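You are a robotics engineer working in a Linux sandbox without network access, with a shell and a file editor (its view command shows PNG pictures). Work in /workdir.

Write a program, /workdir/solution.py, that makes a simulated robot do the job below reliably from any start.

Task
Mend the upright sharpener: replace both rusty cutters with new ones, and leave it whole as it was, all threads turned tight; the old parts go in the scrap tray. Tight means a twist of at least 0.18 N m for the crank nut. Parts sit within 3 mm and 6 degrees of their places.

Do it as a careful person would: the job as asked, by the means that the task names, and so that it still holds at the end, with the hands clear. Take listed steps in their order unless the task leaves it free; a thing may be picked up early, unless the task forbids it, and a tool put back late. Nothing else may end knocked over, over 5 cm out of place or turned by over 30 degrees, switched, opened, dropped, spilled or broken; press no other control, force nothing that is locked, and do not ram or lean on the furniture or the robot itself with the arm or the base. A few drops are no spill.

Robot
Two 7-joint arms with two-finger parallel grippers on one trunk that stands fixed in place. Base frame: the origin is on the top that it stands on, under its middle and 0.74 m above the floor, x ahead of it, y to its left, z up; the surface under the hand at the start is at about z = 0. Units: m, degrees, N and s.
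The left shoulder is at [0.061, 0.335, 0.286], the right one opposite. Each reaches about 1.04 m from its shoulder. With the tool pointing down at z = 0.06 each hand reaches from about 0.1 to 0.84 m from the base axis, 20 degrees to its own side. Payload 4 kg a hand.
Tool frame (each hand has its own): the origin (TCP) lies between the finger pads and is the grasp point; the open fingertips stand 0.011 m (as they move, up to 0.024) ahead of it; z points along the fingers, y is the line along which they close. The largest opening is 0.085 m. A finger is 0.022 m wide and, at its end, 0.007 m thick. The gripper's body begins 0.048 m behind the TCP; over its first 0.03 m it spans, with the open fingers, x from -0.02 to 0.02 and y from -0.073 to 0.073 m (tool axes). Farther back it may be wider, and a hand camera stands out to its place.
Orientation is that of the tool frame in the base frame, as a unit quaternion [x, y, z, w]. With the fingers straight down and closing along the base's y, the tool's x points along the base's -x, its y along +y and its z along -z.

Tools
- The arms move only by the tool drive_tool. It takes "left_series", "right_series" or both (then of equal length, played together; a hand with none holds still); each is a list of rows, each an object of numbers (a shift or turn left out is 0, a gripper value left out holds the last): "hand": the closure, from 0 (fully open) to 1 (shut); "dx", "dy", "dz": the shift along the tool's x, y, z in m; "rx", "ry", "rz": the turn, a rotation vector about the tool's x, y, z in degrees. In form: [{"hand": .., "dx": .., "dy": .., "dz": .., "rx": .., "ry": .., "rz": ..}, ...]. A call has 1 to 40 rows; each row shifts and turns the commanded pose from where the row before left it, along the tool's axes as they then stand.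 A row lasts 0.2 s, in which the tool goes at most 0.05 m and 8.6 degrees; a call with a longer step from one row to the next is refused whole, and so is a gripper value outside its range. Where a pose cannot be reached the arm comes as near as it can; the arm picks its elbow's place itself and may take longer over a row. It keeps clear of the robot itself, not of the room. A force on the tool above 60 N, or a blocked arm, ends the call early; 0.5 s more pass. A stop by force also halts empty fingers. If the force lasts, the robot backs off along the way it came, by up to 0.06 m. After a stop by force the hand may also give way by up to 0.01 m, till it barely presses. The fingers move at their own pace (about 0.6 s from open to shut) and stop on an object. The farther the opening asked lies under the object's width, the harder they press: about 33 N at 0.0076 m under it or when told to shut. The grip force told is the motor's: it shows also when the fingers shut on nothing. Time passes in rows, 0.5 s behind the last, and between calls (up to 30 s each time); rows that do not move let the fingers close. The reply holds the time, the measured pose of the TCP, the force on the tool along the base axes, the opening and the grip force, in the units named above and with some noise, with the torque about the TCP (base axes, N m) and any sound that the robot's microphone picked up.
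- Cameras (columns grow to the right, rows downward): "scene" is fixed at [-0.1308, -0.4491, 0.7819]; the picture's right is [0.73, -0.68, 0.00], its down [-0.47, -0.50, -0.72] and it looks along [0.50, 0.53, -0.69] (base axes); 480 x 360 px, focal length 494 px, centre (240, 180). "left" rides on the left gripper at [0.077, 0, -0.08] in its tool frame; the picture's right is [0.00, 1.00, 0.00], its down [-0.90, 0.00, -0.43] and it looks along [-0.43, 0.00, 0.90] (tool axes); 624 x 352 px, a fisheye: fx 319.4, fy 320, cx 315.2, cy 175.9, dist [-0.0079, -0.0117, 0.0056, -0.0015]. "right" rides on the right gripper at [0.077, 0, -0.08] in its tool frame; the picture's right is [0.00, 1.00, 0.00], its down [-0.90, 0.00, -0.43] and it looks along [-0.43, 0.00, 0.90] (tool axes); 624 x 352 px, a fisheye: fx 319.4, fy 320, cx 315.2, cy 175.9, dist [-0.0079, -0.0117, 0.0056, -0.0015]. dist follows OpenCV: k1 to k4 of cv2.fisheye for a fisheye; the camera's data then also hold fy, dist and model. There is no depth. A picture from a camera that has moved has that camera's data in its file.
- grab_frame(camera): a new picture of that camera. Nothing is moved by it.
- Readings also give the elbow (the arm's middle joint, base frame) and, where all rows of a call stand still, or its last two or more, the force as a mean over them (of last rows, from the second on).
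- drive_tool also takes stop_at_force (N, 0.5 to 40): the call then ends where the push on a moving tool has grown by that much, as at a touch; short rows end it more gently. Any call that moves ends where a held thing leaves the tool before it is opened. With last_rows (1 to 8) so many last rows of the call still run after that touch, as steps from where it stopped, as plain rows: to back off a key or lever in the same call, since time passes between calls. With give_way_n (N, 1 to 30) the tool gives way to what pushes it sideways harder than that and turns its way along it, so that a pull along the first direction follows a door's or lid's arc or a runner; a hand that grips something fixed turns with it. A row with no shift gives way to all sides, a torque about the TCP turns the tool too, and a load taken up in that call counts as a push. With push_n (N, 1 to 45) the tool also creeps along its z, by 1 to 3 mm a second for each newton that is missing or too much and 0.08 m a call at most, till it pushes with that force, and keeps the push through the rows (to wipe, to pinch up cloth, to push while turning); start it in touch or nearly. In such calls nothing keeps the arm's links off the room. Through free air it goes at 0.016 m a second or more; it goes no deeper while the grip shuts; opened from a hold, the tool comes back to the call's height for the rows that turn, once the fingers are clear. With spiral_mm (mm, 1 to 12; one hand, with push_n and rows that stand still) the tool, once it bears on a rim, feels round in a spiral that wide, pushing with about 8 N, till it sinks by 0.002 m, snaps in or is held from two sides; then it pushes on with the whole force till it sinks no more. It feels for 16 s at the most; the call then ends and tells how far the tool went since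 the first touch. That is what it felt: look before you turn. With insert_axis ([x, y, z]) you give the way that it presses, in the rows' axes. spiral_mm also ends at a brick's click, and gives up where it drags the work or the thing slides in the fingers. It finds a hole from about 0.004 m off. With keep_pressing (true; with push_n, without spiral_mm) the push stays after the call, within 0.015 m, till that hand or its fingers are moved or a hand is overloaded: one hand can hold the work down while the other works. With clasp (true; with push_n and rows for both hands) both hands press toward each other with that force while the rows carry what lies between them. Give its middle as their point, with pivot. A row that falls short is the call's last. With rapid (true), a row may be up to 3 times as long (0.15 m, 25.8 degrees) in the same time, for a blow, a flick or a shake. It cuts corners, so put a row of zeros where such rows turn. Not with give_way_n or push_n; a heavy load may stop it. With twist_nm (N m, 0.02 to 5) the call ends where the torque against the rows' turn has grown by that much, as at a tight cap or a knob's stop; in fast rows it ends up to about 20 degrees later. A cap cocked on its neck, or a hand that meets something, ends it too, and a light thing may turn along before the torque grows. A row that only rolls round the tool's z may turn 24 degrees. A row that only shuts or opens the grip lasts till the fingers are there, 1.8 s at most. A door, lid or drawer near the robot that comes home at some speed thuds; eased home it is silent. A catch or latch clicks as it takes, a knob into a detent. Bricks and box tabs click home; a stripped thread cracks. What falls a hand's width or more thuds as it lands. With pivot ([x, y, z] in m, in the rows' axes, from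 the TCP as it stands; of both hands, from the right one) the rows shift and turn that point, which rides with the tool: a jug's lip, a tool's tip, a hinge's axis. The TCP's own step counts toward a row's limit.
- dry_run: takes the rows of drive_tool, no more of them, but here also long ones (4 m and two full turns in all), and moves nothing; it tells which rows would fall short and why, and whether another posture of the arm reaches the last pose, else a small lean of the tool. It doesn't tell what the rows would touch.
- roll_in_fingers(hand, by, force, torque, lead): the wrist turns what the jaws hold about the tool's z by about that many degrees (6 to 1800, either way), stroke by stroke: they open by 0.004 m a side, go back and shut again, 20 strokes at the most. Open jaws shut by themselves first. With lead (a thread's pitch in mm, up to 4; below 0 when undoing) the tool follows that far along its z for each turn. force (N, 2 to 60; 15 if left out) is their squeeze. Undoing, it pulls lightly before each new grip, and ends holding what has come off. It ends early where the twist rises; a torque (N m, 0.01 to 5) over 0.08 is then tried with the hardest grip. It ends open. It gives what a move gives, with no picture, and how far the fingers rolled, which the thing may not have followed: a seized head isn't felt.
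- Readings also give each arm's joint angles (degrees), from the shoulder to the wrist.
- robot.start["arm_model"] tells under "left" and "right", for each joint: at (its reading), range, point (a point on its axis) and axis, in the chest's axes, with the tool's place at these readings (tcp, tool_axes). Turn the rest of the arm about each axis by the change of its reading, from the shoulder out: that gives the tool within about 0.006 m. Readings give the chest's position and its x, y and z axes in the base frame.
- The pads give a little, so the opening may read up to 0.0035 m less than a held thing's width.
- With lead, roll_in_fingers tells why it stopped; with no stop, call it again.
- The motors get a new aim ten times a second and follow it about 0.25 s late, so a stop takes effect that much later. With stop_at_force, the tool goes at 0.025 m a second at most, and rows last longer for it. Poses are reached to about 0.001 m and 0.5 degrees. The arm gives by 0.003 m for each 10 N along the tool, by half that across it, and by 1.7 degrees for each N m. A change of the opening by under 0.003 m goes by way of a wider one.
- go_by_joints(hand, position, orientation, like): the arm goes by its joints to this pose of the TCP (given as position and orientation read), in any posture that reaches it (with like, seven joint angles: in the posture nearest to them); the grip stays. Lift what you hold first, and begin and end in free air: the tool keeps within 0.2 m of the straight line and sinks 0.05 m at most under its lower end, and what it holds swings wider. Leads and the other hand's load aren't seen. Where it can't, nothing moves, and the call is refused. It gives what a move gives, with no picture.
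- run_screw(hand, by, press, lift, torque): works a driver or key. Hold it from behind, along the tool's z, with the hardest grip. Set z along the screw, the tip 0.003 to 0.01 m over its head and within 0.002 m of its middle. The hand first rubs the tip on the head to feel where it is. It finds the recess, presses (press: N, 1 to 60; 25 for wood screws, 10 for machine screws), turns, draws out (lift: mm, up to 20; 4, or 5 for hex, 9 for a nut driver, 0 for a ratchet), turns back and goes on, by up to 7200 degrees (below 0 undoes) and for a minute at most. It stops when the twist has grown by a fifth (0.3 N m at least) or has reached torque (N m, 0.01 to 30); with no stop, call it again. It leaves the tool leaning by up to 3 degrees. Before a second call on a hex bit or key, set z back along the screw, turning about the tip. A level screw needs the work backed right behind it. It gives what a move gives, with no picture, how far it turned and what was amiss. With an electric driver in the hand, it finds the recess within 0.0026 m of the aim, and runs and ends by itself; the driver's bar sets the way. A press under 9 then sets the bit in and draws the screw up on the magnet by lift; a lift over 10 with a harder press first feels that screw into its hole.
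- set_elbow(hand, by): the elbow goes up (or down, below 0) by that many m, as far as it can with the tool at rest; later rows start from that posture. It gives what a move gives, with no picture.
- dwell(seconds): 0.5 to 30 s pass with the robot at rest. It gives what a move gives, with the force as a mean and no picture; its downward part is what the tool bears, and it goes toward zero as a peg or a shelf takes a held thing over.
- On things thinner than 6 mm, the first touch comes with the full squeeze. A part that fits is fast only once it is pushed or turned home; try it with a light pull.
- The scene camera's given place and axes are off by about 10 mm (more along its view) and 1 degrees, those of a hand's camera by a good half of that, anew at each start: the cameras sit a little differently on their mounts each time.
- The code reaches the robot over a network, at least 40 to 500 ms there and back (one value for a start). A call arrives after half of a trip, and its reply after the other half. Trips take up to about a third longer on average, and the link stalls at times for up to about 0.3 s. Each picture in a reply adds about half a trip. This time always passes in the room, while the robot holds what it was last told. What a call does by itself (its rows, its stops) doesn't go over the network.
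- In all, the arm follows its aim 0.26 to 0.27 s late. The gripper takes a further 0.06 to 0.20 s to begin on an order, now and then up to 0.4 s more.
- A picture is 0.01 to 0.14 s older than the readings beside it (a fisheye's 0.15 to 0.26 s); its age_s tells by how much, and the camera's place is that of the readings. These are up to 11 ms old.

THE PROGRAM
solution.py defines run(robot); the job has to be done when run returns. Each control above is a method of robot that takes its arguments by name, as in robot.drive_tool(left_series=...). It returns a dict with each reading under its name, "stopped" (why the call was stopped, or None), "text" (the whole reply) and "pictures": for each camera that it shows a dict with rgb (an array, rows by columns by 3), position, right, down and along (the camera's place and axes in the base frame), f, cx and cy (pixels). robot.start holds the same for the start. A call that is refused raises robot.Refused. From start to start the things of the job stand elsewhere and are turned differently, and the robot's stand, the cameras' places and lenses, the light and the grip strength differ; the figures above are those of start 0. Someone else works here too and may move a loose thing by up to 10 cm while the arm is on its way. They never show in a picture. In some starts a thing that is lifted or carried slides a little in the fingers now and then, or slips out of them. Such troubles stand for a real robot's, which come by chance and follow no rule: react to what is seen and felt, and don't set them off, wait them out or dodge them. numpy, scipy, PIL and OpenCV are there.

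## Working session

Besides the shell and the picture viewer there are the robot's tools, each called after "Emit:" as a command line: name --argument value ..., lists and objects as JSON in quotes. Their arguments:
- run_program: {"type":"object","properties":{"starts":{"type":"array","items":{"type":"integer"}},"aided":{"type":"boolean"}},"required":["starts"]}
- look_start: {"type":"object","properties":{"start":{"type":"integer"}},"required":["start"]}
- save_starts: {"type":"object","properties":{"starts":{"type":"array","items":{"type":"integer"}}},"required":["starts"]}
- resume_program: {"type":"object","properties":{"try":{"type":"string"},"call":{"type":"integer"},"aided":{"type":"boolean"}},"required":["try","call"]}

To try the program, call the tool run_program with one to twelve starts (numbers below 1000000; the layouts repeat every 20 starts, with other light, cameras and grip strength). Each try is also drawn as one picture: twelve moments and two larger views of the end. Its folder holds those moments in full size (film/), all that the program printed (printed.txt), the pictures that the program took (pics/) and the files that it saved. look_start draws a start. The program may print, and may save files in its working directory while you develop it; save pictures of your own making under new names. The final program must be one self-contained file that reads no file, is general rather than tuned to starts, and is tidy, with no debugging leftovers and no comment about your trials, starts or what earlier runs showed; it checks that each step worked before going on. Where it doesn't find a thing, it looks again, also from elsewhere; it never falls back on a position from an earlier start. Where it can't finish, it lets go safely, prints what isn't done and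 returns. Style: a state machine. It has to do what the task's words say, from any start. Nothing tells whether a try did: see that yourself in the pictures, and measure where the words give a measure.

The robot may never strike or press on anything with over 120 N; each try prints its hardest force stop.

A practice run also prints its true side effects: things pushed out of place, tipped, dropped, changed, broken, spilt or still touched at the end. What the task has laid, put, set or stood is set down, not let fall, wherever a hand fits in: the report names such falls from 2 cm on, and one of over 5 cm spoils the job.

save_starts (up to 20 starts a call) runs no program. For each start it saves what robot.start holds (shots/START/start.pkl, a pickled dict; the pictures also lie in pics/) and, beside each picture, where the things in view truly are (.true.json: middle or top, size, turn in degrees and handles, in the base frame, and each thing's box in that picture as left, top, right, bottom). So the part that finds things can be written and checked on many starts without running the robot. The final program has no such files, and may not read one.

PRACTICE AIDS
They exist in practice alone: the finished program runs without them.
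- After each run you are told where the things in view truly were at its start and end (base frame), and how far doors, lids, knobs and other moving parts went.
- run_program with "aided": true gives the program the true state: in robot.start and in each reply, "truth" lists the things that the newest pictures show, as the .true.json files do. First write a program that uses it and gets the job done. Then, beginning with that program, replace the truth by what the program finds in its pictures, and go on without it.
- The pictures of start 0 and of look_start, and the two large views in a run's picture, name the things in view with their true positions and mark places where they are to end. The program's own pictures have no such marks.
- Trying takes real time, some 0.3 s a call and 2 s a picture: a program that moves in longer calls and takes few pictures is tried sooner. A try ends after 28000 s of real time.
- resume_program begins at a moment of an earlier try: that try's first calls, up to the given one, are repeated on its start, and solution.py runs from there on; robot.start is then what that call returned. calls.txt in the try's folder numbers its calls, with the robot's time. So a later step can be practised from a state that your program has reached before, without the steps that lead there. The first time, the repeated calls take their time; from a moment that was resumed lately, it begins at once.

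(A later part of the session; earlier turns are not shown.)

```bash
cd /workdir/dev && cat p4_bench.py
```

```text
# ---------------------------------------------------------------- the things of the job

TRAY_FLOOR = 0.004
NUT_HOME = 0.131        # the height of the nut's top when it is tight
SPINDLE_TIP = 0.133
PIN_OFFSET = 0.0175
SEATED, PLAUSIBLE, CONVINCING, CERTAIN = 0.14, 0.2, 0.33, 0.45  # scores of a fit; a seat leaves less room for chance
SCREWS = np.array([(x * 0.0461, y * 0.0362, 0.011) for x in (1, -1) for y in (1, -1)])
ALL_ROUND, IN_LINE, CROSSWISE = range(-180, 180, 15), (0, 180), (-90, 90)
NEARLY_IN_LINE, NEARLY_CROSSWISE = (-160, -20, 20, 160), (-110, -70, 70, 110)     # for what is round there, or slim


@dataclass
class Hold:
    """Where the pads may close on a thing, in its own frame and in millimetres, and at which yaws of the hand."""
    point: tuple
    width: float
    yaws: tuple = (0,)


@dataclass(eq=False)
class Rest:
    """A way for a thing to lie. At yaw 0 it is spun about its bore, tipped toward +x, then leant about x."""
    holds: list                 # from above, the best first
    period: float = 360         # degrees after which it looks the same; 0 if round
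    angles: tuple = (0, 0, 0)   # spin, tip, lean
    roll_over: Hold = None      # by which the wrist swings it on

    @cached_property
    def axes(self):
        return turn("zyx", self.angles)


@dataclass(eq=False)
class Kind:
    """A sort of thing. Its shape lies about the middle of its main body, z along the bore."""
    name: str
    shape: list
    materials: tuple
    radius: float
    height: float
    rests: list                 # upright, then on its side, then upside down
    softness: float = 0.0006    # of its edges
    seat: float = 0.0           # height of its middle in the sharpener
    hollow: Prism = None

    @property
    def solids(self):
        return [prism for prism in self.shape if prism.high > prism.low]


NEW_CUTTER = Kind(
    "new cutter", [cylinder(8.3, -21, 21), cylinder(2.7, 21, 21, weight=2)], (GREY, BLACK), 0.0087, 0.042,
    [Rest([Hold((0, 0, 14.5), 17.4, ALL_ROUND)], 0),
     Rest([*(Hold((0, 0, z), 17.4, IN_LINE) for z in (0, -10, 10)), Hold((0, 0, 0), 42, CROSSWISE),
           *(Hold((0, 0, z), 17.4, NEARLY_IN_LINE) for z in (0, -10, 10))], 180, (0, 90, 0), Hold((0, 0, 4), 17.4))],
    softness=0.001, seat=0.061)
RUSTY_CUTTER = replace(NEW_CUTTER, name="rusty cutter", materials=(BROWN, RED, BLACK))
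NUT = Kind(
    "crank nut", [cylinder(15.7, -5, 7.5), cylinder(6, 7.5, 7.5, weight=2),
                  cylinder(10, -7.5, -5, weight=0.5), cylinder(7, -7.5, -7.5, weight=1.5)], (YELLOW, BROWN), 0.0157, 0.015,
    [Rest([Hold((0, 0, 4.7), 31.4, ALL_ROUND)], 0),
     Rest([Hold((0, 0, 1), 31.4, IN_LINE), Hold((0, 0, 0), 15, CROSSWISE), Hold((0, 0, 0), 15, NEARLY_CROSSWISE)],
          360, (0, 90, 0), Hold((0, 0, 8.5), 31.4)),
     Rest([Hold((0, 0, -2), 31.4, ALL_ROUND)], 0, (0, 180, 0), Hold((-2, 0, 0), 31.4))],
    seat=0.1235)
KNOB, SHANK = Hold((58, 0, 14), 15, ALL_ROUND), Hold((31, 0, -4.4), 4.4, CROSSWISE)
CRANK = Kind(
    "crank", [cylinder(11.4, -7, 7.5), cylinder(5.7, 7.5, 7.5), cylinder(5.7, -7, -7),
              box(57, 12, -6.6, -2.2, at=36.5), cylinder(7.4, -2.2, 24, at=58, materials=(BLACK,))], (GREY, BLACK), 0.0115, 0.014,
    [Rest([Hold((0, 0, 4.5), 23, IN_LINE + NEARLY_IN_LINE), KNOB]),
     *(Rest([replace(KNOB, yaws=IN_LINE), SHANK, Hold((0, 0, 0), 14.5, CROSSWISE), Hold((58, 0, 8.7), 30.6, CROSSWISE),
             replace(SHANK, yaws=NEARLY_CROSSWISE), replace(KNOB, yaws=NEARLY_IN_LINE)], 360, (spin, 90, lean), KNOB)
       for spin, lean in ((90, -4), (-90, 4))),
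     Rest([Hold((0, 0, 0), 23, CROSSWISE + NEARLY_CROSSWISE), replace(SHANK, width=12),
           Hold((58, 0, 4), 15, CROSSWISE + NEARLY_CROSSWISE)], 360, (90, 180, 15), Hold((27, 0, 6), 77))],
    seat=0.109)
CRANK_ARM = replace(CRANK, shape=CRANK.shape[3:])
BELL = Kind(
    "bell housing", [cylinder(33, -34, 23), cylinder(11.5, 23, 34), cylinder(6, 34, 34)], (RED,), 0.033, 0.068,
    [Rest([Hold((0, 0, 19.7), 66, ALL_ROUND), Hold((0, 0, 35), 23, ALL_ROUND)], 0),
     Rest([*(Hold((0, 0, z), 66, IN_LINE) for z in (0, -18, 12)), Hold((-24, 0, -5.5), 57, CROSSWISE)],
          360, (0, 90, 0), Hold((0, 0, 0), 66)),
     *(Rest([Hold((0, 0, -18), 66, yaws)], 360, (0, tip, 0), Hold((0, 0, -10), 66))
       for tip, yaws in ((153, IN_LINE + NEARLY_IN_LINE), (180, ALL_ROUND)))],
    seat=0.068)
FLAT = [Rest([], 180)]
TRAY = Kind("scrap tray", [box(148, 108, -14, 14)], (YELLOW, BROWN), 0.054, 0.028, FLAT, softness=0.0015,
            hollow=box(134, 94, -14, -10))
BOARD = Kind("cutter board", [box(110, 50, -6, 6), cylinder(2, 6, 18, at=25), cylinder(2, 6, 18, at=-25)],
             (BROWN, YELLOW), 0.025, 0.012, FLAT, softness=0.001)
STAND = Kind("sharpener", [box(110, 90, 2, 11), cylinder(33, 11, 40, weight=0.3), cylinder(6, 40, 133, weight=0.3)],
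             (RED,), 0.045, 0.0, FLAT, softness=0.0012)
FLOORS = {NEW_CUTTER: (0.0, BOARD.height), RUSTY_CUTTER: (0.0, TRAY_FLOOR)}


def steel_agreement(pictures, origin, axes, shifts, _softness):
    """How much more steel the pictures show on a lying new cutter than just around it; its edges are faint."""
    along, across = np.meshgrid(np.linspace(-1, 1, 21), np.linspace(-1, 1, 9))
    rim = (np.abs(along) == 1) | (np.abs(across) == 1)
    total = np.zeros(len(shifts))
    for picture in pictures:
        sideways = unit(np.cross(axes[:, 2], picture.position - origin))
        for margin, sign in ((-0.001, 1.0), (0.004, -1.0)):
            points = (origin + np.outer(along[rim] * (NEW_CUTTER.height / 2 + margin), axes[:, 2])
                      + np.outer(across[rim] * (NEW_CUTTER.radius + margin), sideways))
            total += sign * picture.interpolate(picture.steel, picture.project(points + shifts[:, None])).mean(axis=1)
    return total / max(len(pictures), 1)


@dataclass(eq=False)
class Thing:
    kind: Kind
    middle: np.ndarray
    axes: np.ndarray
    score: float = 1.0

    @property
    def rest(self):
        return max(self.kind.rests, key=lambda rest: rest.axes[2] @ self.axes[2])

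    @property
    def upright(self):
        return self.rest is self.kind.rests[0]

    @property
    def yaw(self):
        return bearing(self.axes @ self.rest.axes[0])

    @property
    def depth(self):
        """How far its lowest point lies under its middle."""
        return self.middle[2] - np.vstack(self.solids())[:, 2].min()

    def moved(self, middle, yaw):
        return Thing(self.kind, middle, turn("z", yaw - self.yaw) @ self.axes)

    def settled(self):
        """As it comes to rest on a level floor under its lowest point."""
        level = replace(self, axes=turn("z", self.yaw) @ self.rest.axes)
        return replace(level, middle=self.middle + (level.depth - self.depth) * UP)

    def place(self, points):
        return self.middle + points @ self.axes.T

    def solids(self):
        return [self.place(prism.vertices) for prism in self.kind.solids]

    def fill(self, pictures):
        """The share of its top that the pictures show in its own material; steel sides mirror other colours."""
        matching = showing = 0
        for prism, solid in zip(self.kind.solids, self.solids()):
            top = solid[np.argsort(solid[:, 2])[len(solid) // 2:]]
            seen = np.array([picture.material_at(0.7 * top + 0.3 * top.mean(axis=0)) for picture in pictures])
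            matching += np.isin(seen, prism.materials or self.kind.materials).sum()
            showing += max(np.sum(seen != HIDDEN), len(top) / 2)
        return matching / showing

    def fitted(self, pictures, reach, swing=0.0, **freedom):
        """The same thing where the pictures show it best; the limits are those of `match`."""
        by_surface = self.kind is NEW_CUTTER and not self.upright
        agreement = partial(steel_agreement, pictures) if by_surface else partial(edge_agreement, self.kind.shape, pictures)
        score, middle, axes = match(agreement, self.middle, self.axes, reach, self.kind.softness,
                                    swing if self.rest.period else 0.0, **freedom)
        thing = Thing(self.kind, middle, axes)
        thing.score = score if by_surface else score * thing.fill(pictures)
        return thing


def best_views(pictures, point):
    """The five nearest pictures that show the point."""
    showing = [picture for picture in pictures if picture.material_at(point) != HIDDEN]
    return sorted(showing, key=lambda picture: np.linalg.norm(picture.position - point))[:5]


def slant(cutter, pictures, end):
    """How far the lines on one end (+1 or -1) of a lying cutter slant: flutes do, gear teeth don't."""
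    along, across = np.meshgrid(end * 0.016 + np.arange(-12, 13) * 0.0004, np.arange(-18, 19) * 0.0004)
    axis = cutter.axes[:, 2]
    offsets = np.dstack([along, across, np.sqrt(0.008 ** 2 - across ** 2)]) @ np.array([axis, np.cross(UP, axis), UP])
    values = []
    for picture in pictures:
        slope = gradient(picture.interpolate(picture.shade.mean(axis=2), picture.project(cutter.middle + offsets)), 1.2)[:, 6:-6]
        values.append((slope ** 2).imag.sum() / ((np.abs(slope) ** 2).sum() + 1e-9))
    return float(np.median(values))


# ---------------------------------------------------------------- a plan of the bench

CELL = 0.003
PLAN_CORNER = np.array([-0.06, -0.72])
PLAN = lift(np.add.outer(np.arange(270), 1j * np.arange(420)) * CELL + complex(*PLAN_CORNER), 0)
WORK_AREA = (np.abs(PLAN[..., 0] - 0.35) < 0.23) & (np.abs(PLAN[..., 1] + 0.085) < 0.465)
WIDER_AREA = (np.abs(PLAN[..., 0] - 0.37) < 0.36) & (np.abs(PLAN[..., 1] + 0.10) < 0.58)


def cells(points):
    return np.rint((points[..., :2] - PLAN_CORNER) / CELL).clip(0, np.array(PLAN.shape[:2]) - 1).astype(np.int32)


def widened(mask, by):
    return cv2.dilate(mask.astype(np.uint8), disc(round(by / CELL))) > 0


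def footprint(solid):
    mask = np.zeros(PLAN.shape[:2], np.uint8)
    return cv2.fillConvexPoly(mask, cv2.convexHull(cells(solid)[:, ::-1].copy()), 1) > 0


def heights_of(things):
    """The plan with the height of each thing over its footprint."""
    heights = np.zeros(PLAN.shape[:2], np.float32)
    for thing in things:
        layer = np.max([footprint(solid) * solid[:, 2].max() for solid in thing.solids()], axis=0)
        if thing.kind.hollow:
            layer[footprint(thing.place(thing.kind.hollow.vertices))] = TRAY_FLOOR
        np.maximum(heights, layer, out=heights)
    return heights


def likely_cells(pictures, materials, height):
    """For each cell, how well the views agree that one of the materials is there at that height."""
    seen = np.array([picture.material_at(PLAN + height * UP) for picture in pictures])
    votes = np.isin(seen, materials).sum(axis=0) - 2.0 * (seen == TABLE).sum(axis=0)
    return np.clip(votes / np.maximum((seen != HIDDEN).sum(axis=0), 3), 0, 1).astype(np.float32)


def stencil(thing):
    """A filter that answers to the thing's footprint with something else around it."""
    mask = heights_of([replace(thing, middle=PLAN[45, 45] + UP)])[:91, :91] > 0
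    inner, near, far = (widened(mask, by).astype(np.float32) for by in (0, 0.006, 0.015))
    return inner / inner.sum() - 0.8 * (far - near) / (far - near).sum()


def guesses(model, likely, weight, count):
    """Things like the model where the likely cells have their footprint, the likeliest first."""
    poses = [model.moved(model.middle, yaw) for yaw in range(0, model.rest.period or 1, 15)]
    answers = np.array([cv2.filter2D(likely, -1, stencil(pose)) * weight for pose in poses])
    for _ in range(count):
        pose, i, k = np.unravel_index(answers.argmax(), answers.shape)
        if answers[pose, i, k] < 0.15:
            return
        answers[:, np.linalg.norm(PLAN - PLAN[i, k], axis=2) < 2 * model.kind.radius] = 0
        yield replace(poses[pose], middle=PLAN[i, k] + model.middle)


def covered_cells(pictures, things):
    """Where something other than these things keeps the table from being seen."""
    seen = np.array([picture.material_at(PLAN) for picture in pictures])
    bare = (seen == TABLE).sum(axis=0) >= np.maximum(0.25 * (seen != HIDDEN).sum(axis=0), 1)
    known = widened(heights_of(things) > 0, 0.012)
    return cv2.morphologyEx((~bare & ~known).astype(np.uint8), cv2.MORPH_OPEN, disc(2))


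def clutter(pictures, things):
    """Guessed heights of all that is not one of these things: the wider, the higher."""
    covered = covered_cells(pictures, things)
    inside = CELL * cv2.distanceTransform(cv2.morphologyEx(covered, cv2.MORPH_CLOSE, disc(6)), cv2.DIST_L2, 5)
    return covered * np.minimum(0.03 + 2 * inside, 0.27)


def best_apart(things, count):
    chosen = []
    for thing in sorted(things, key=lambda thing: -thing.score):
        if all(flat_distance(thing.middle, other.middle) > 1.9 * thing.kind.radius for other in chosen):
            chosen.append(thing)
    return chosen[:count]


def search(kind, count, pictures, others, area):
    """The `count` best fits of this kind that the pictures show in the area, beside the other things."""
    too_wide = cv2.morphologyEx(covered_cells(pictures, others), cv2.MORPH_OPEN, disc(round(kind.radius / CELL) + 6))
    alike = [thing for thing in others if thing.kind.materials[0] in kind.materials]
    area = area & (too_wide == 0) & (heights_of(others) < 0.03) & ~widened(heights_of(alike) > 0, 0.009)
    tall = [solid for thing in others for solid in thing.solids() if solid[:, 2].max() > 0.03]
    pictures, found = [picture.masked(tall) for picture in pictures], []
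    for rest, floor in itertools.product(kind.rests, FLOORS.get(kind, (0.0,))):
        depth = Thing(kind, np.zeros(3), rest.axes).depth
        model = Thing(kind, (floor + depth) * UP, rest.axes)
        likely = likely_cells(pictures, kind.materials, floor + depth * (1.7 if model.upright else 1))
        found += [guess.fitted(best_views(pictures, guess.middle), 0.004 + kind.radius / 5, 10)
                  for guess in guesses(model, likely, area, 2 + 3 * count)]
    if kind.seat and sum(thing.score > CERTAIN for thing in best_apart(found, count)) < count:
        found += [propped_up(thing, pictures) for thing in sorted(found, key=lambda thing: -thing.score)[:10]]
    area = widened(area, CELL)
    return best_apart([thing for thing in found if area[tuple(cells(thing.middle))] and thing.middle[2] > thing.depth - 0.004], count)


def propped_up(thing, pictures):
    """The thing fitted at any height and tilt, as when it lies on another; that freedom costs some score."""
    views = best_views(pictures, thing.middle)
    thing = replace(thing, middle=thing.middle + 0.007 * UP)
    for reach, rise, tilt in ((0.008, 0.008, 14), (0.002, 0.003, 5)):
        thing = thing.fitted(views, reach, tilt, rise=rise, tilt=tilt)
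    thing.score *= 0.85
    return thing


def sharpener_guesses(pictures):
    """Red plates with something red high over their middle."""
    tall = blur(likely_cells(pictures, STAND.materials, BELL.seat), 4)
    plate = likely_cells(pictures, STAND.materials, SCREWS[0, 2])
    return guesses(Thing(STAND, np.zeros(3), np.eye(3)), plate, WORK_AREA * tall, 3)


class Room:
    """For each height, how far each cell is from the nearest thing that reaches up to it."""
    STOREY = 0.002

    def __init__(self, heights):
        self.gaps = CELL * np.array([cv2.distanceTransform((heights <= z).astype(np.uint8), cv2.DIST_L2, 3).clip(0, 99)
                                     for z in np.arange(0, 0.3, self.STOREY) + 0.0001])

    def clearance(self, points):
        """The least gap of each set of points."""
        index = np.concatenate([(points[..., 2:] / self.STOREY).astype(np.int32), cells(points)], axis=-1)
        return self.gaps[tuple(np.moveaxis(index.clip(0, np.array(self.gaps.shape) - 1), -1, 0))].min(axis=-1)


# ---------------------------------------------------------------- the camera's mount, from the sharpener

NUT_TOP = [cylinder(15.7, 116, 131, weight=0.5), cylinder(6, 131, 131, weight=2)]
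LANDMARKS = np.vstack([SCREWS, NUT_HOME * UP, SCREWS.mean(axis=0)])
SPINDLE_MARK, PLATE_MARK = 4, 5
HEAD = [cylinder(36, 0, 94), cylinder(19, 94, 134), box(62, 24, 100, 136, at=40), box(62, 24, 100, 136, at=-40)]


def screw_pixel(picture, point):
    """The middle of the bright screw head near this point of the red plate, or None."""
    pixel = picture.project(point)
    radius = abs(picture.project(point + 0.0036 * picture.axes[:, 0]) - pixel)
    ticks = np.linspace(-1.8, 1.8, 19)
    patch = ticks[:, None] + 1j * ticks
    ring = (np.abs(patch) > 1.35) & (np.abs(patch) < 1.7)
    for _ in range(6):
        redness = picture.interpolate(picture.redness, pixel + radius * patch)
        around = np.median(redness[ring])
        contrast = around - redness[np.abs(patch) < 1.2].min()
        if contrast < 0.08:
            return None
        weight = np.clip(((around - redness) / contrast - 0.25) / 0.35, 0, 1) * (np.abs(patch) < 1.5)
        pixel += radius * (weight * patch).sum() / weight.sum()
    return pixel if weight[ring].mean() < 0.08 and picture.sample(picture.visible, pixel) else None


def sightings(picture, stand, rough):
    """The landmarks that the picture shows, as (number, pixel)."""
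    shapes = [(NUT_TOP, SPINDLE_MARK)] + [(STAND.shape[:1], PLATE_MARK)] * rough
    for shape, mark in shapes:
        score, origin, _ = match(partial(edge_agreement, shape, [picture]), stand.middle, stand.axes,
                                 *((0.022, 0.0012) if rough else (0.003, 0.0006)))
        if score > 0.22:
            yield mark, picture.project(origin + LANDMARKS[mark])
    eye = stand.axes.T @ (picture.position - stand.middle)
    for mark, screw in enumerate([] if rough else SCREWS):
        pixel = None if any(part.hides(screw[None], eye)[0] for part in HEAD) else screw_pixel(picture, stand.place(screw))
        if pixel is not None:
            yield mark, pixel


def calibrate(pictures, mount, guess):
    """Fit the mount and the sharpener's pose to its landmarks. Returns the sharpener, or None."""
    def stand_at(values):
        return Thing(STAND, at_height(values[6:], 0), turn("z", math.degrees(values[8])))

    def misses(values):
        mount[:] = values[:6]
        points = stand_at(values).place(LANDMARKS)
        errors = np.array([picture.project(points[mark]) - pixel for picture, mark, pixel in seen])
        return np.r_[errors.real, errors.imag, (values - first) * 5]

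    near = [picture for picture in pictures if flat_distance(picture.position, guess.middle) < 0.22]
    values = first = np.r_[np.zeros(6), guess.middle[:2], math.radians(guess.yaw)]
    mount[:] = 0
    for rough in (True, False, False):
        seen = [(picture, *mark) for picture in near for mark in sightings(picture, stand_at(values), rough)]
        if len(seen) < 6:
            break
        values = least_squares(misses, values, loss="soft_l1" if rough else "cauchy", f_scale=0.5, x_scale=0.001).x
        if rough:
            mount[:] = values[:6]
            values[8] = math.radians(stand_at(values).fitted(near, 0.002, 10).yaw)
        errors = np.hypot(*misses(values)[:-9].reshape(2, -1))
    else:
        if np.sum(errors < 1.0) >= 14:
            return stand_at(values)
    mount[:] = 0
    return None
```

```bash
cd /workdir/dev && cat p5_hand.py
```

```text
# ---------------------------------------------------------------- grips

PAD_TO_TIP = 0.009          # from the middle of what the pads hold to the fingertips
TRAVEL_HEIGHT = 0.150       # all that is carried stays above this
HOVER = 0.040               # the fingers clear a thing when they are this far over their grip
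LEAN, STEEP = 22.0, 55.0


def tip_reach(opening):
    """How far the fingertips stand ahead of the TCP."""
    return 0.024 - 0.013 * (opening / MAX_OPENING) ** 2


def hand_points(opening):
    """Points over the fingers, the gripper's body, the camera and the wrist, in the tool frame."""
    def slab(xs, ys, z):
        return lift(np.add.outer(xs, 1j * np.asarray(ys)).ravel(), z)

    tip, inner = tip_reach(opening), opening / 2
    parts = [slab((-0.011, 0, 0.011), np.outer((1, -1), (inner, inner + thick / 2, min(inner + thick, 0.073))).ravel(), tip - back)
             for back, thick in ((0, 0.008), (0.008, 0.012), (0.018, 0.016), (0.031, 0.025), (0.043, 0.034), (0.054, 0.048))]
    parts += [slab(np.linspace(-0.02, 0.02, 4), np.linspace(-0.073, 0.073, 13), -0.044)]
    parts += [slab(np.linspace(0.045, 0.105, 6), np.linspace(-0.045, 0.045, 8), z) for z in (-0.056, -0.13)]
    parts += [lift(radius * CIRCLE, z) for radius, z in ((0.045, -0.074), (0.05, -0.13), (0.06, -0.17), (0.08, -0.23), (0.08, -0.31))]
    return np.vstack(parts)


@dataclass
class Grip(Pose):
    """The hand's pose relative to a thing whose middle is the origin and whose yaw is 0."""
    width: float = 0.0

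    @property
    def opening(self):
        return min(self.width + 0.017, MAX_OPENING)

    @property
    def style(self):
        return self.yaw, self.pitch, self.width

    def at(self, middle, yaw):
        return Pose(middle + turn("z", yaw) @ self.position, yaw + self.yaw, self.pitch)

    def on(self, thing):
        return self.at(thing.middle, thing.yaw)


def grip_at(thing, hold, yaw, pitch):
    """Brings the pads to the hold, or as near as the floor under the thing lets the fingertips come."""
    across, _, ahead = tool_axes(yaw, pitch).T
    tip = turn("z", -thing.yaw) @ thing.axes @ hold.point / 1000 + PAD_TO_TIP * ahead
    tip[2] = max(tip[2], 0.0025 + 0.011 * abs(across[2]) - thing.depth)
    return Grip(tip - tip_reach(hold.width / 1000) * ahead, yaw, pitch, hold.width / 1000)


def usual_grip(thing, yaw=0.0, pitch=0.0):
    """The grip in which an upright part is taken out and put in; for one that is not, the grip to roll it over."""
    if thing.upright:
        return grip_at(thing, thing.rest.holds[0], yaw, pitch)
    return grip_at(thing, thing.rest.roll_over, 0.0, STEEP)


def grips_for(thing, lean=0.0):
    """The ways to take a loose thing from above, each with a cost."""
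    return [(grip_at(thing, hold, yaw, pitch).raised(higher),
             1.5 * (rank + abs(pitch - lean) / LEAN) + 400 * higher + abs(yaw) / (120 if thing.rest.period and thing.upright else 900))
            for rank, hold in enumerate(thing.rest.holds) for yaw in hold.yaws for pitch in (0, -LEAN, LEAN) for higher in (0, 0.003)]


@dataclass
class Load:
    """What the hand holds, with its middle at the origin and its yaw 0, and how."""
    thing: Thing
    grip: Grip

    @property
    def name(self):
        return self.thing.kind.name

    def points(self):
        return (np.vstack(self.thing.solids())[::3] + 0.001 * UP - self.grip.position) @ self.grip.axes

    def rolled_over(self):
        """The same hold once the wrist has swung the thing from its side upright, or from its head on to its side."""
        kind, rest = self.thing.kind, self.thing.rest
        swing = kind.rests[int(rest.angles[1] > 90)].axes @ rest.axes.T
        grip = Grip(swing @ self.grip.position, *yaw_and_pitch(swing @ self.grip.axes), self.grip.width)
        return Load(replace(self.thing, axes=swing @ self.thing.axes), grip)


# ---------------------------------------------------------------- the working hand

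class Hand:
    """The right hand with its camera, and what it knows of the bench."""

    def __init__(self, robot):
        self.robot, self.arm = robot, Arm(robot, "right")
        self.mount = np.zeros(6)
        self.things, self.load, self.tried_grips = [], None, []
        self.clutter = np.zeros(PLAN.shape[:2], np.float32)

    # ---- planning

    def room(self, *without, caution=1.0):
        heights = np.maximum(caution * self.clutter, heights_of([thing for thing in self.things if thing not in without]))
        for post in self.arm.shoulder * np.array([(1, 1, 0), (0, 0, 0), (1, -1, 0)]):
            heights[np.linalg.norm(PLAN - post, axis=2) < 0.06] = 1.0
        return Room(heights)

    def points(self, opening):
        return np.vstack([hand_points(opening)] + ([self.load.points()] if self.load else []))

    @staticmethod
    def travel_level(points, axes):
        return TRAVEL_HEIGHT - (points @ axes[2]).min()

    def ease(self, room, grip, middles, yaw, ample=0.012, load=None):
        """How well the hand can come down to that grip on a thing at each of the middles; -inf if not at all."""
        points = np.vstack([hand_points(grip.opening)] + ([load.points()] if load else []))
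        pose = grip.at(np.atleast_2d(middles), yaw)
        over = pose.position * (1, 1, 0) + self.travel_level(points, pose.axes) * UP
        strain = np.maximum(self.arm.strain(pose.position, pose.axes), self.arm.strain(over, pose.axes))
        gap = room.clearance(pose.position[:, None] + points @ pose.axes.T)
        if grip.pitch == STEEP:
            links = self.arm.links(pose.position, pose.axes) - (LINK_RADIUS + ample) * UP
            gap = np.minimum(gap, room.clearance(links) - LINK_RADIUS)
        return np.where((strain < 1.25) & (gap > 0.002), 4 * np.minimum(gap / ample, 1) - strain - 8 * (strain > 1), -np.inf)

    def best_grip(self, thing, lean=0.0):
        """Grips that have failed since the last one held, and those that count on low clutter, come last."""
        def merit(grip, cost):
            safe, daring = (self.ease(room, grip, thing.middle, thing.yaw)[0] for room in rooms)
            return max(safe, daring - 6) - cost - 3 * self.tried_grips.count(grip.style)

        rooms = [self.room(thing, caution=caution) for caution in (1.0, 0.6)]
        grip, cost = max(grips_for(thing, lean), key=lambda choice: merit(*choice))
        if not np.isfinite(merit(grip, cost)):
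            raise Trouble(f"the hand has no way to the {thing.kind.name}")
        self.tried_grips.append(grip.style)
        return grip

    def best_site(self, room, spots, yaws, next_grip=None, costs=0.0):
        """The load where it can be set down best and, if possible, be taken again with `next_grip`."""
        merits = np.array([self.ease(room, self.load.grip, spots, yaw, 0.025, self.load) for yaw in yaws]) - costs
        if next_grip:
            merits += np.maximum([self.ease(room, next_grip, spots, yaw, 0.025) for yaw in yaws], -5)
        if not np.isfinite(merits).any():
            raise Trouble(f"there is no room for the {self.load.name}")
        i, k = np.unravel_index(merits.argmax(), merits.shape)
        return self.load.thing.moved(spots[k], yaws[i])

    # ---- moving

    def move(self, *waypoints, **options):
        stopped = self.arm.move(*waypoints, **options)
        self.check_load()
        return stopped

    def go(self, *waypoints, **options):
        stopped = self.move(*waypoints, **options)
        if stopped:
            raise Trouble(f"the hand did not get through ({stopped})")

    def glide(self, pose, force=6.0, **options):
        """Go there slowly, expecting to touch nothing."""
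        self.go(self.arm.wound(pose), stop_at_force=force, **options)

    def touch(self, pose, early, late, force=3.0):
        """Come down till something is met, between `early` over the pose and `late` under it; returns how far over."""
        pose = self.arm.wound(pose)
        if not (self.move(pose.raised(early), stop_at_force=force + 2)
                or self.move(pose.raised(-late), step=0.002, stop_at_force=force)):
            raise Trouble("nothing was met where it should be")
        return self.arm.position[2] - pose.position[2]

    def press(self, **options):
        self.arm.drive([{}, {}], push_n=8, **options)
        self.arm.adopt_reading()
        self.check_load()

    def check_load(self):
        if self.load and self.arm.opening < max(self.load.grip.width - 0.006, 0.0005):
            name, self.load = self.load.name, None
            raise Trouble(f"the {name} slipped from the fingers")

    def route(self, goal, points):
        """The way over everything to the goal or to a place right above it, round what would strain the arm."""
        def aloft(pose):
            return pose.lifted_to(max(pose.position[2], self.travel_level(points, pose.axes)))

        def cost(route):
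            poses = [pose for first, last in zip(route, route[1:]) for pose in first.toward(last, 0.02, 15)]
            gaps = np.array([room.clearance(pose.position + points @ pose.axes.T) for pose in poses])
            strains = np.array([self.arm.strain(pose.position, pose.axes) for pose in poses])
            return 5 * route[0].position[2] + np.sum(0.01 + 2 * np.maximum(strains - 0.5, 0) ** 2 + np.maximum(1 - gaps / 0.015, 0))

        room, start, end = self.room(), aloft(self.arm.aim), aloft(goal)
        detours = ([], [replace(end, position=start.position)], [replace(start, position=end.position)],
                   [aloft(self.arm.at_ease(pose)) for pose in (start, end)])
        return [*min(([pose.raised(extra) for pose in (start, *detour, end)] for extra in (0, 0.06) for detour in detours), key=cost), end]

    def travel(self, goal, opening=None):
        start, *route = self.route(self.arm.wound(goal), self.points(max(self.arm.opening, opening or 0)))
        if start.position[2] > self.arm.aim.position[2] + 0.002:
            self.go(start)
        self.go(*route, opening=opening)

    # ---- looking

    def look(self):
        self.arm.drive([{}])
        self.check_load()
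        shot = self.robot.grab_frame(camera=self.arm.side)["pictures"][self.arm.side]
        return Picture(shot, self.arm.opening, self.mount)

    def refit(self, thing, pictures, reach, swing=12):
        """Correct a known thing's pose by the pictures. Returns by how much."""
        seen = thing.fitted(pictures, reach, swing)
        if seen.score < PLAUSIBLE:
            raise Trouble(f"the {thing.kind.name} is not seen where it was")
        shift = flat_distance(seen.middle, thing.middle)
        thing.middle, thing.axes = seen.middle, seen.axes
        return shift

    def close_in(self, thing, grip):
        """Bring the open fingers just over a loose thing, looking on the way. Returns the pictures."""
        self.travel(grip.on(thing), grip.opening)
        pictures = [self.look()]
        self.refit(thing, pictures, 0.012)
        for _ in range(3):
            self.glide(grip.on(thing).raised(HOVER))
            pictures.append(self.look())
            if self.refit(thing, pictures[-1:], 0.006, 6) < 0.003:
                return pictures
        raise Trouble(f"the {thing.kind.name} does not keep still")

    # ---- taking and putting

    def squeeze(self, grip, name):
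        if not max(grip.width - 0.005, 0.0005) < self.arm.set_opening(0) < grip.width + 0.003:
            self.arm.set_opening(grip.opening)
            raise Trouble(f"the fingers did not close on the {name}")

    def grasp(self, thing, grip):
        """From above, come down round the thing and close on it."""
        pose = self.arm.wound(grip.on(thing))
        if flat_distance(pose.position, self.arm.aim.position) > 0.001:
            self.glide(pose.lifted_to(self.arm.aim.position[2]))
        self.glide(pose, force=4.0)
        self.squeeze(grip, thing.kind.name)
        self.hold(thing, grip)

    def hold(self, thing, grip):
        """Note how the thing sits in the fingers, which have drawn it to their middle."""
        miss, across = self.arm.position - grip.on(thing).position, self.arm.aim.axes[:, 1]
        miss = turn("z", -thing.yaw) @ (miss - (miss @ across) * across)
        self.load = Load(thing.moved(np.zeros(3), 0), replace(grip, position=grip.position + miss))
        self.things.remove(thing)
        self.tried_grips.clear()

    def lift_off(self, height):
        self.glide(self.arm.aim.raised(height), force=15.0)

    def pick(self, thing, lean=0.0):
        grip = self.best_grip(thing, lean)
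        self.close_in(thing, grip)
        self.grasp(thing, grip)
        self.lift_off(0.02)

    def release(self, thing):
        """Ease off, open and rise clear, leaving the load as this thing."""
        if self.arm.force[2] > 3:
            self.move(self.arm.aim.raised(GIVE[2] * (self.arm.force[2] - 1)), step=0.002)
        grip, self.load = self.load.grip, None
        self.things.append(thing)
        self.arm.set_opening(grip.opening)
        self.glide(self.arm.aim.raised(HOVER))

    def set_down(self, site):
        """Stand the load there and see that it stays, where the camera can tell."""
        pose = self.load.grip.on(site)
        self.travel(pose)
        if self.touch(pose, 0.008, 0.015) > 0.015:
            raise Trouble(f"something is in the way of the {self.load.name}")
        thing = site.settled()
        self.release(thing)
        if pose.pitch > -30:
            self.refit(thing, [self.look()], 0.008)

    def park(self, near, facing):
        """Set the load down on the bare table, with space around it and within reach of its usual grip."""
        room, thing = self.room(), self.load.thing
        spots = PLAN[::4, ::4][WORK_AREA[::4, ::4]]
        space = room.clearance(spots[:, None]) - thing.kind.radius
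        spots, space = spots[space > 0.015], space[space > 0.015]
        yaws = facing + np.arange(-180, 180, 15)
        costs = (np.abs(yaws - facing)[:, None] / 180 + 3 * np.linalg.norm((spots - near)[:, :2], axis=1)
                 + 40 * np.maximum(0.06 - space, 0))
        self.set_down(self.best_site(room, spots + thing.depth * UP, yaws, usual_grip(thing), costs))
```

```bash
cd /workdir/dev && cat p6_job.py
```

```text
# ---------------------------------------------------------------- the job

REST_HEIGHT = 0.35
LEFT_REST = (Pose(np.array([0.40, 0.58, REST_HEIGHT]), 125), [-35, 20, 0, 85, 0, 75, 90])
RIGHT_REST = (Pose(np.array([0.44, -0.32, REST_HEIGHT]), -85), [5, 15, 0, 95, 0, 70, 90])
SURVEY = [Pose(np.array(row[:3]), *row[3:]) for row in (
    (0.42, -0.38, 0.28, -50, 0), (0.42, -0.30, 0.28, -170, 0), (0.38, -0.08, 0.26, -180, 0), (0.36, 0.16, 0.26, -180, 0),
    (0.27, 0.19, 0.26, -140, 0), (0.28, 0.12, 0.25, 0, 15), (0.32, -0.07, 0.25, -10, 15), (0.34, -0.28, 0.24, -60, 20))]
CAMERA_IN_TOOL = np.array([0.077, 0.0, -0.08])
INVENTORY = {TRAY: 1, BOARD: 1, BELL: 1, CRANK: 1, NUT: 1, RUSTY_CUTTER: 2, NEW_CUTTER: 2}

THREAD_PITCH = 0.00175
THREAD_LENGTH = 0.011       # how far the nut rises before it is off
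STROKE = 270.0
NUT_GRIP = usual_grip(Thing(NUT, np.zeros(3), np.eye(3)))
SNUG, TIGHT = 0.12, 0.26    # N m; the task asks for 0.18
NUT_DRAG = 1.5              # how far tightening the nut takes the crank along
MAX_TROUBLES = 10


class State(Enum):
    FIND_SHARPENER = "finding the sharpener"
    REMOVE_NUT = "taking off the crank nut"
    REMOVE_CRANK = "taking off the crank"
    REMOVE_BELL = "taking off the bell housing"
    SCRAP_CUTTERS = "putting the rusty cutters in the scrap tray"
    FIT_CUTTERS = "fitting the new cutters"
    FIT_BELL = "fitting the bell housing"
    FIT_CRANK = "fitting the crank"
    FIT_NUT = "fitting and tightening the crank nut"
    INSPECT = "the last check"
    RECOVER = "looking again"
    GIVE_UP = "giving up"
    DONE = "done"


class Repair:
    """The state machine. Each state works from what is known of the bench, so it can be run again."""

    def __init__(self, robot):
        self.hand, self.left = Hand(robot), Arm(robot, "left")
        self.arm = self.hand.arm
        self.stand = self.crank_yaw = None
        self.open_area = None   # the cells that nothing foreign to the job covered at first
        self.interrupted, self.troubles = None, 0

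    def run(self):
        handlers = {
            State.FIND_SHARPENER: self.find_sharpener, State.REMOVE_NUT: self.remove_nut,
            State.REMOVE_CRANK: self.remove_crank, State.REMOVE_BELL: self.remove_bell,
            State.SCRAP_CUTTERS: self.scrap_cutters, State.FIT_CUTTERS: self.fit_cutters,
            State.FIT_BELL: self.fit_bell, State.FIT_CRANK: self.fit_crank, State.FIT_NUT: self.fit_nut,
            State.INSPECT: self.inspect, State.RECOVER: self.recover, State.GIVE_UP: self.give_up}
        state = State.FIND_SHARPENER
        while state is not State.DONE:
            try:
                state = handlers[state]()
            except (Trouble, self.hand.robot.Refused) as trouble:
                print(f"Trouble while {state.value}: {trouble}")
                self.troubles += 1
                if state is not State.RECOVER:
                    self.interrupted = getattr(trouble, "redo", None) or state
                state = State.RECOVER if self.troubles <= MAX_TROUBLES else State.GIVE_UP

    # ---- what is where

    def seats(self, kind):
        """Things of this kind as they sit in the sharpener."""
        offsets = (PIN_OFFSET, -PIN_OFFSET) if kind in (NEW_CUTTER, RUSTY_CUTTER) else (0,)
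        axes = turn("z", self.crank_yaw) if kind is CRANK else self.stand.axes
        return [Thing(kind, self.stand.place(np.array([offset, 0, kind.seat])), axes) for offset in offsets]

    def is_mounted(self, thing):
        return flat_distance(thing.middle, self.stand.middle) < 0.025 and thing.middle[2] > 0.04

    def is_scrapped(self, thing):
        return any((np.abs((thing.middle - tray.middle) @ tray.axes)[:2] < (0.07, 0.05)).all() for tray in self.known(TRAY))

    def known(self, kind):
        return [thing for thing in self.hand.things if thing.kind is kind]

    def mounted(self, kind):
        return [thing for thing in self.known(kind) if self.is_mounted(thing)]

    def free_seats(self, kind):
        taken = [thing.middle for thing in self.hand.things]
        return [seat for seat in self.seats(kind) if kind.seat and all(np.linalg.norm(seat.middle - middle) > 0.005 for middle in taken)]

    def loose(self, kind):
        things = [thing for thing in self.known(kind) if not self.is_mounted(thing)]
        if not things:
            raise Trouble(f"no {kind.name} was found")
        return max(things, key=lambda thing: thing.upright + thing.score)

    # ---- looking round

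    def survey(self):
        """Pictures of the whole bench, from other places each time."""
        shift, pictures = 0.03 * min(self.troubles, 1) * heading(137.5 * self.troubles), []
        for pose in SURVEY:
            self.hand.travel(replace(pose, position=pose.position + shift), opening=0)
            pictures.append(self.hand.look())
        return pictures

    def views_of(self, point):
        """Close pictures from four sides and from above; the hand leans or rises where it lacks reach or room."""
        point, room, pictures = at_height(point, 0), self.hand.room(), []
        stances = [Grip(0.175 * UP, bearing(point - self.arm.shoulder) - turned, 0, 0.029) for turned in (70, 150, 230, 310)]
        stances.append(Grip(0.27 * UP - tool_axes(-50, 15) @ CAMERA_IN_TOOL, -50, 15, 0.029))
        for stance in stances:
            for higher, lean in itertools.product((0, 0.12), (0, -LEAN, LEAN)):
                tried = replace(stance.raised(higher), pitch=stance.pitch + lean)
                if self.hand.ease(room, tried, point, 0)[0] > 3:
                    self.hand.travel(tried.at(point, 0), tried.opening)
                    pictures.append(self.hand.look())
                    break
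        return pictures

    def seen_in_seat(self, seat, pictures):
        """The part as the pictures show it there. The nut may stand high, the crank sag or point elsewhere."""
        views = best_views(pictures, seat.middle)
        if seat.kind is not CRANK:
            return seat.fitted(views, 0.002, rise=THREAD_LENGTH if seat.kind is NUT else 0.0)
        rough = [Thing(CRANK_ARM, seat.middle, turn("z", yaw)).fitted(views, 0.002, 10) for yaw in range(-180, 180, 20)]
        arm = max(rough, key=lambda thing: thing.score).fitted(views, 0.001, 3, tilt=5)
        yaw = bearing(arm.place(np.array(KNOB.point) / 1000) - seat.middle)
        return replace(seat.moved(seat.middle, yaw), score=arm.score)

    def confirm(self, kinds, pictures, redo=None):
        """See that the sharpener holds these kinds of parts. Returns them as seen."""
        parts = [self.seen_in_seat(seat, pictures) for kind in kinds for seat in self.mounted(kind)]
        for part in parts:
            if part.score < SEATED:
                raise Trouble(f"the {part.kind.name} is not seen in its seat", redo)
        return parts

    def take_stock(self, pictures):
        """Find all that is not known to be in the sharpener, and what else is in the way. Returns what had to be sought."""
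        things, first, sought = self.hand.things, self.open_area is None, []
        in_place = [thing.fitted(best_views(pictures, thing.middle), 0.004, 6)
                    for thing in things if thing is not self.stand and not self.is_mounted(thing)]
        things[:] = [self.stand, *filter(self.is_mounted, things), *(thing for thing in in_place if thing.score > CONVINCING)]
        for kind, count in INVENTORY.items():
            for seat in self.free_seats(kind):
                if len(self.known(kind)) < count and self.seen_in_seat(seat, pictures).score > SEATED:
                    things.append(seat)
            missing = count - len(self.known(kind))
            for thing in search(kind, missing, pictures, things, WORK_AREA if first else self.open_area) if missing else ():
                if thing.score > (CONVINCING if first else PLAUSIBLE):
                    things.append(thing)
                    sought.append(thing)
        self.hand.clutter = clutter(pictures, things)
        if first:
            if len(self.known(NEW_CUTTER)) < 2 or not self.known(TRAY):
                raise Trouble("the new cutters and the tray are not all seen")
            self.open_area = WIDER_AREA & ~widened(self.hand.clutter > 0.04, 0.012)
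        return sought

    def feel_top(self):
        """The height of the nut's top. Near home the spindle's tip is felt instead; that counts as home."""
        pose = Pose(at_height(self.stand.middle, NUT_HOME + tip_reach(0)), self.stand.yaw)
        self.hand.travel(pose.raised(0.022), opening=0)
        top = NUT_HOME + self.hand.touch(pose, 0.018, 0.005)
        self.hand.go(pose.raised(0.022))
        return top if top > SPINDLE_TIP + 0.0007 else NUT_HOME

    # ---- moving parts

    def park(self):
        self.hand.park(self.stand.middle, self.crank_yaw)

    def unmount(self, thing, grip):
        """Draw a part up off its pin or the spindle."""
        self.hand.travel(grip.on(thing), grip.opening)
        self.hand.grasp(thing, grip)
        self.hand.lift_off(SPINDLE_TIP + 0.003 - (thing.middle[2] - thing.depth))

    def roll_over(self, thing):
        """Swing a thing toward upright; if that cannot be done where it lies, lay it where it can."""
        grip = self.hand.best_grip(thing)
        pictures = self.hand.close_in(thing, grip)
        flutes = slant(thing, pictures[1:], -1) - slant(thing, pictures[1:], 1) if thing.kind is NEW_CUTTER else 1
        if flutes < 0:
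            thing.axes = turn("z", 180) @ thing.axes
            grip = Grip(turn("z", 180) @ grip.position, grip.yaw + 180, grip.pitch, grip.width)
        steep = abs(flutes) > 0.12 and self.hand.ease(self.hand.room(thing), usual_grip(thing), thing.middle, thing.yaw)[0] > 2.5
        if steep:
            grip = usual_grip(thing)
            self.hand.travel(grip.on(thing), grip.opening)
        self.hand.grasp(thing, grip)
        self.hand.lift_off(0.02)
        if steep:
            self.hand.load = self.hand.load.rolled_over()
        self.park()

    def seated_load(self, seat):
        """The load in the seat, turned as the hand can put it there; None if the grip will not do."""
        thing, grip = self.hand.load.thing, self.hand.load.grip
        if grip.pitch or grip.width != usual_grip(thing).width or thing.axes[2, 2] < 0.999:
            return None
        hand_square = seat.yaw - grip.yaw + np.array([0, 180])
        for yaw in {CRANK: [seat.yaw], BELL: [seat.yaw, *hand_square]}.get(thing.kind, hand_square):
            pose = grip.at(seat.middle, yaw)
            if self.arm.strain(pose.position, pose.axes) < 0.8:
                return thing.moved(seat.middle, yaw)
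        return None

    def fetch(self, seat):
        """Take a loose part in a grip that lets it into its seat. Returns it as it will sit there."""
        for _ in range(8):
            thing = self.loose(seat.kind)
            if not thing.upright:
                self.roll_over(thing)
                continue
            self.hand.pick(thing)
            seated = self.seated_load(seat)
            if seated:
                return seated
            self.park()
        raise Trouble(f"no good grip on the {seat.kind.name} was found")

    def mount(self, seat, entry, slack=0.004, proud=0.0):
        """Lower a loose part till it stands `proud` over its seat. It first meets its pin `entry` higher."""
        seated = self.fetch(seat)
        pose = self.hand.load.grip.on(seated).raised(proud)
        self.hand.travel(pose)
        self.hand.glide(pose.raised(entry + 0.012))
        height = self.hand.touch(pose, 0.005, 0.014)
        for feeling in ({}, {"spiral_mm": 5}):
            if height > slack:
                self.hand.press(**feeling)
                height = self.arm.position[2] - pose.position[2]
        if height > slack + 0.004:
            raise Trouble(f"the {seat.kind.name} does not go down into its seat")
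        self.hand.release(seated)

    def scrap(self):
        """Stand the load in the tray, after a look at where the tray is now."""
        tray, load = self.loose(TRAY), self.hand.load
        inside = lift(np.add.outer(np.linspace(-0.044, 0.044, 12), 1j * np.linspace(-0.024, 0.024, 7)).ravel(), 0)
        for looked in (False, True):
            spots = tray.place(inside) * (1, 1, 0) + (TRAY_FLOOR + load.thing.depth) * UP
            site = self.hand.best_site(self.hand.room(tray), spots, np.arange(-180, 180, 15))
            if not looked:
                self.hand.travel(load.grip.on(site))
                self.hand.refit(tray, [self.hand.look()], 0.015)
        self.hand.set_down(site)

    def swing_crank(self, crank, yaw):
        """Turn the mounted crank by its knob."""
        grip = grip_at(crank, KNOB, 0, 0)
        self.hand.travel(grip.on(crank), grip.opening)
        self.hand.glide(grip.on(crank), force=4.0)
        self.hand.squeeze(grip, "crank's knob")
        by = wrap(yaw - crank.yaw)
        for part in np.linspace(0, by, math.ceil(abs(by) / 10) + 1)[1:]:
            self.hand.glide(grip.at(crank.middle, crank.yaw + part), force=8.0, step=0.002)
        self.arm.set_opening(grip.opening)
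        self.hand.glide(self.arm.aim.raised(HOVER))

    # ---- the nut

    def round_the_nut(self, top, end):
        """Open fingers round the nut, the wrist wound to one end (+1 or -1) of its stroke."""
        yaw = bearing(self.stand.middle - self.arm.shoulder) - 180 + end * STROKE / 2
        pose = NUT_GRIP.at(at_height(self.stand.middle, top - NUT.height / 2), yaw)
        self.hand.travel(pose, NUT_GRIP.opening)
        self.hand.glide(pose)
        return pose

    def turn_nut(self, degrees, follow=True, **options):
        """One stroke, anticlockwise. Returns why it was stopped, or None."""
        self.hand.squeeze(NUT_GRIP, NUT.name)
        return self.arm.roll(degrees, follow * THREAD_PITCH * degrees / 360, **options)

    def wind_back(self, pose):
        self.arm.set_opening(NUT_GRIP.opening)
        if self.arm.roll(pose.yaw - self.arm.aim.yaw):
            raise Trouble("the open fingers met something beside the nut")
        if np.linalg.norm(self.arm.aim.position - pose.position) > 0.0007:
            self.hand.glide(pose)

    def nut_is_fast(self):
        """Try the nut with a light pull; a free one is left lifted."""
        before = self.arm.position[2]
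        self.arm.move(self.arm.aim.raised(0.010), step=0.0015, stop_at_force=7)
        return self.arm.position[2] - before < 0.004

    def lift_nut(self, rest):
        """Take the free nut, which the fingers hold that way up, off the spindle."""
        nut, = self.mounted(NUT)
        nut.middle, nut.axes = self.arm.position - NUT_GRIP.position, turn("z", self.arm.aim.yaw) @ rest.axes
        self.hand.hold(nut, NUT_GRIP)
        self.hand.lift_off(0.010)

    def unscrew(self):
        top, rise = self.feel_top(), THREAD_PITCH * STROKE / 360
        pose = self.round_the_nut(top, -1)
        while top < NUT_HOME + THREAD_LENGTH + 3 * rise:
            if self.turn_nut(STROKE):
                raise Trouble("the nut does not turn")
            top, pose = top + rise, pose.raised(rise)
            if top > NUT_HOME + THREAD_LENGTH - rise and not self.nut_is_fast():
                return self.lift_nut(NUT.rests[0])
            self.wind_back(pose)
        raise Trouble("the nut does not come off")

    def start_thread(self, pose):
        """Press and turn till the nut has caught; turn it back if it binds."""
        for _ in range(3):
            cocked = self.turn_nut(-STROKE, follow=False, push_n=4, twist_nm=SNUG)
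            self.arm.adopt_reading()
            fast = not cocked and self.nut_is_fast()
            if cocked:
                self.arm.roll(pose.yaw - self.arm.aim.yaw)
            elif not fast:
                self.hand.touch(self.arm.aim, 0.0, 0.016)
            self.wind_back(pose)
            if fast:
                return
        raise Trouble("the nut does not catch the thread")

    def check_thread(self, pose):
        """A nut that sits low must be on the thread; upside down it only slides over it."""
        self.hand.squeeze(NUT_GRIP, NUT.name)
        if not self.nut_is_fast():
            self.lift_nut(NUT.rests[-1])
            raise Trouble("the nut slides over the thread and has to be turned over", State.FIT_CRANK)
        self.wind_back(pose)

    def run_down(self, pose, top):
        """Screw the nut down till it is snug, slowly over the last part."""
        while top > NUT_HOME - 0.004:
            near = top < NUT_HOME + 0.0025
            stroke, swing = (200.0, 5.0) if near else (STROKE, 8.0)
            snug = self.turn_nut(-stroke, swing=swing, twist_nm=SNUG)
            top -= THREAD_PITCH * stroke / 360
            self.wind_back(pose.lifted_to(max(top, NUT_HOME - 0.001) - NUT.height / 2 + NUT_GRIP.position[2]))
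            if snug and near:
                return
        raise Trouble("the nut does not get snug")

    def tighten(self):
        """Turn till the twist is there, and once more to see that the nut stays put."""
        for _ in range(4):
            start = self.arm.aim.yaw
            reached = self.turn_nut(-40.0, follow=False, swing=1.0, twist_nm=TIGHT)
            turned = start - self.arm.aim.yaw
            self.arm.set_opening(NUT_GRIP.opening)
            if reached and turned < 3:
                return
        raise Trouble("the nut does not get tight")

    # ---- the states

    def find_sharpener(self):
        for arm, (pose, posture) in ((self.left, LEFT_REST), (self.arm, RIGHT_REST)):
            if arm.aim.position[2] < REST_HEIGHT:
                arm.move(arm.aim.lifted_to(REST_HEIGHT))
            arm.go_by_joints(pose, posture)
        pictures = self.survey()
        guess = next(sharpener_guesses(pictures), None)
        if guess is None:
            raise Trouble("the sharpener is not seen")
        close = self.views_of(guess.middle)
        stand = calibrate(pictures + close, self.hand.mount, guess)
        if stand is None:
            raise Trouble("the sharpener's screws and nut are not made out")
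        stand.axes = turn("z", wrap(stand.yaw + 90, 180) - 90)
        crank = self.seen_in_seat(Thing(CRANK, stand.middle + CRANK.seat * UP, stand.axes), close)
        if crank.score < SEATED:
            raise Trouble("the crank is not made out")
        self.stand, self.crank_yaw = stand, crank.yaw
        self.hand.things[:] = [seat for kind in (RUSTY_CUTTER, BELL, CRANK, NUT) for seat in self.seats(kind)]
        self.take_stock(pictures + close)
        return State.REMOVE_NUT

    def remove_nut(self):
        if self.mounted(NUT):
            self.unscrew()
            self.park()
        return State.REMOVE_CRANK

    def remove_crank(self):
        for crank in self.mounted(CRANK):
            self.unmount(crank, usual_grip(crank))
            self.park()
        return State.REMOVE_BELL

    def remove_bell(self):
        for bell in self.mounted(BELL):
            self.unmount(bell, usual_grip(bell))
            self.park()
        self.confirm([RUSTY_CUTTER], self.views_of(self.stand.middle))
        return State.SCRAP_CUTTERS

    def scrap_cutters(self):
        for cutter in self.known(RUSTY_CUTTER):
            if self.is_mounted(cutter):
                self.unmount(cutter, usual_grip(cutter, bearing(self.stand.middle - cutter.middle) - cutter.yaw, -LEAN))
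            elif not self.is_scrapped(cutter):
                self.hand.pick(cutter, -LEAN)
            else:
                continue
            self.scrap()
        return State.FIT_CUTTERS

    def fit_cutters(self):
        for seat in self.free_seats(NEW_CUTTER):
            self.mount(seat, entry=0.030)
        if not self.mounted(BELL):
            self.confirm([NEW_CUTTER], self.views_of(self.stand.middle))
        return State.FIT_BELL

    def fit_bell(self):
        for seat in self.free_seats(BELL):
            self.mount(seat, entry=0.097)
        return State.FIT_CRANK

    def fit_crank(self):
        for seat in self.free_seats(CRANK):
            self.mount(seat, entry=0.030)
        for _ in range(0 if self.mounted(NUT) else 3):
            crank, = self.confirm([CRANK], self.views_of(self.stand.middle))
            if abs(wrap(self.crank_yaw + NUT_DRAG - crank.yaw)) < 2:
                break
            self.swing_crank(crank, self.crank_yaw + NUT_DRAG)
        return State.FIT_NUT

    def fit_nut(self):
        for seat in self.free_seats(NUT):
            self.mount(seat, entry=0.005, slack=0.002, proud=THREAD_LENGTH)
        top = self.feel_top()
        pose = self.round_the_nut(top, 1)
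        if top > NUT_HOME + THREAD_LENGTH - 0.002:
            self.start_thread(pose)
            top -= THREAD_PITCH * STROKE / 360
        else:
            self.check_thread(pose)
        self.run_down(pose, top)
        self.tighten()
        return State.INSPECT

    def inspect(self):
        if self.feel_top() > NUT_HOME:
            raise Trouble("the nut stands too high", State.REMOVE_NUT)
        close = self.views_of(self.stand.middle)
        _, crank = self.confirm([NUT, CRANK], close)
        if abs(wrap(crank.yaw - self.crank_yaw)) > 5:
            raise Trouble("the crank has turned away", State.REMOVE_NUT)
        self.take_stock(close + self.survey())
        if sum(map(self.is_scrapped, self.known(RUSTY_CUTTER))) < 2:
            raise Trouble("the tray is not seen to hold both rusty cutters", State.SCRAP_CUTTERS)
        print("The sharpener is mended.")
        return State.DONE

    def let_go(self):
        """Empty the hand without dropping anything, and raise it."""
        if self.hand.load:
            self.hand.glide(self.arm.aim.lifted_to(max(self.arm.aim.position[2], 0.21)), force=20.0)
            self.park()
        if self.arm.reading("gripper_force") > 2:
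            self.arm.set_opening(self.arm.opening + 0.014)
        self.hand.glide(self.arm.aim.lifted_to(max(self.arm.aim.position[2], 0.18)), force=20.0)

    def recover(self):
        self.let_go()
        if self.stand is None:
            return State.FIND_SHARPENER
        self.arm.move(self.arm.at_ease(self.arm.aim).lifted_to(REST_HEIGHT))
        self.arm.go_by_joints(*RIGHT_REST)
        pictures = self.survey() + self.views_of(self.stand.middle)
        sought = self.take_stock(pictures)
        if sought:
            self.hand.things[:] = [thing for thing in self.hand.things if thing not in sought]
            self.take_stock(pictures + [picture for thing in sought for picture in self.views_of(thing.middle)])
        return State.REMOVE_NUT if self.interrupted is State.FIND_SHARPENER else self.interrupted

    def give_up(self):
        try:
            self.let_go()
        except (Trouble, self.hand.robot.Refused) as trouble:
            print(f"The hand is not clear: {trouble}")
        steps = list(State)
        print("Not done:", "; ".join(state.value for state in steps[steps.index(self.interrupted):steps.index(State.RECOVER)]))
        return State.DONE


def run(robot):
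    Repair(robot).run()
```

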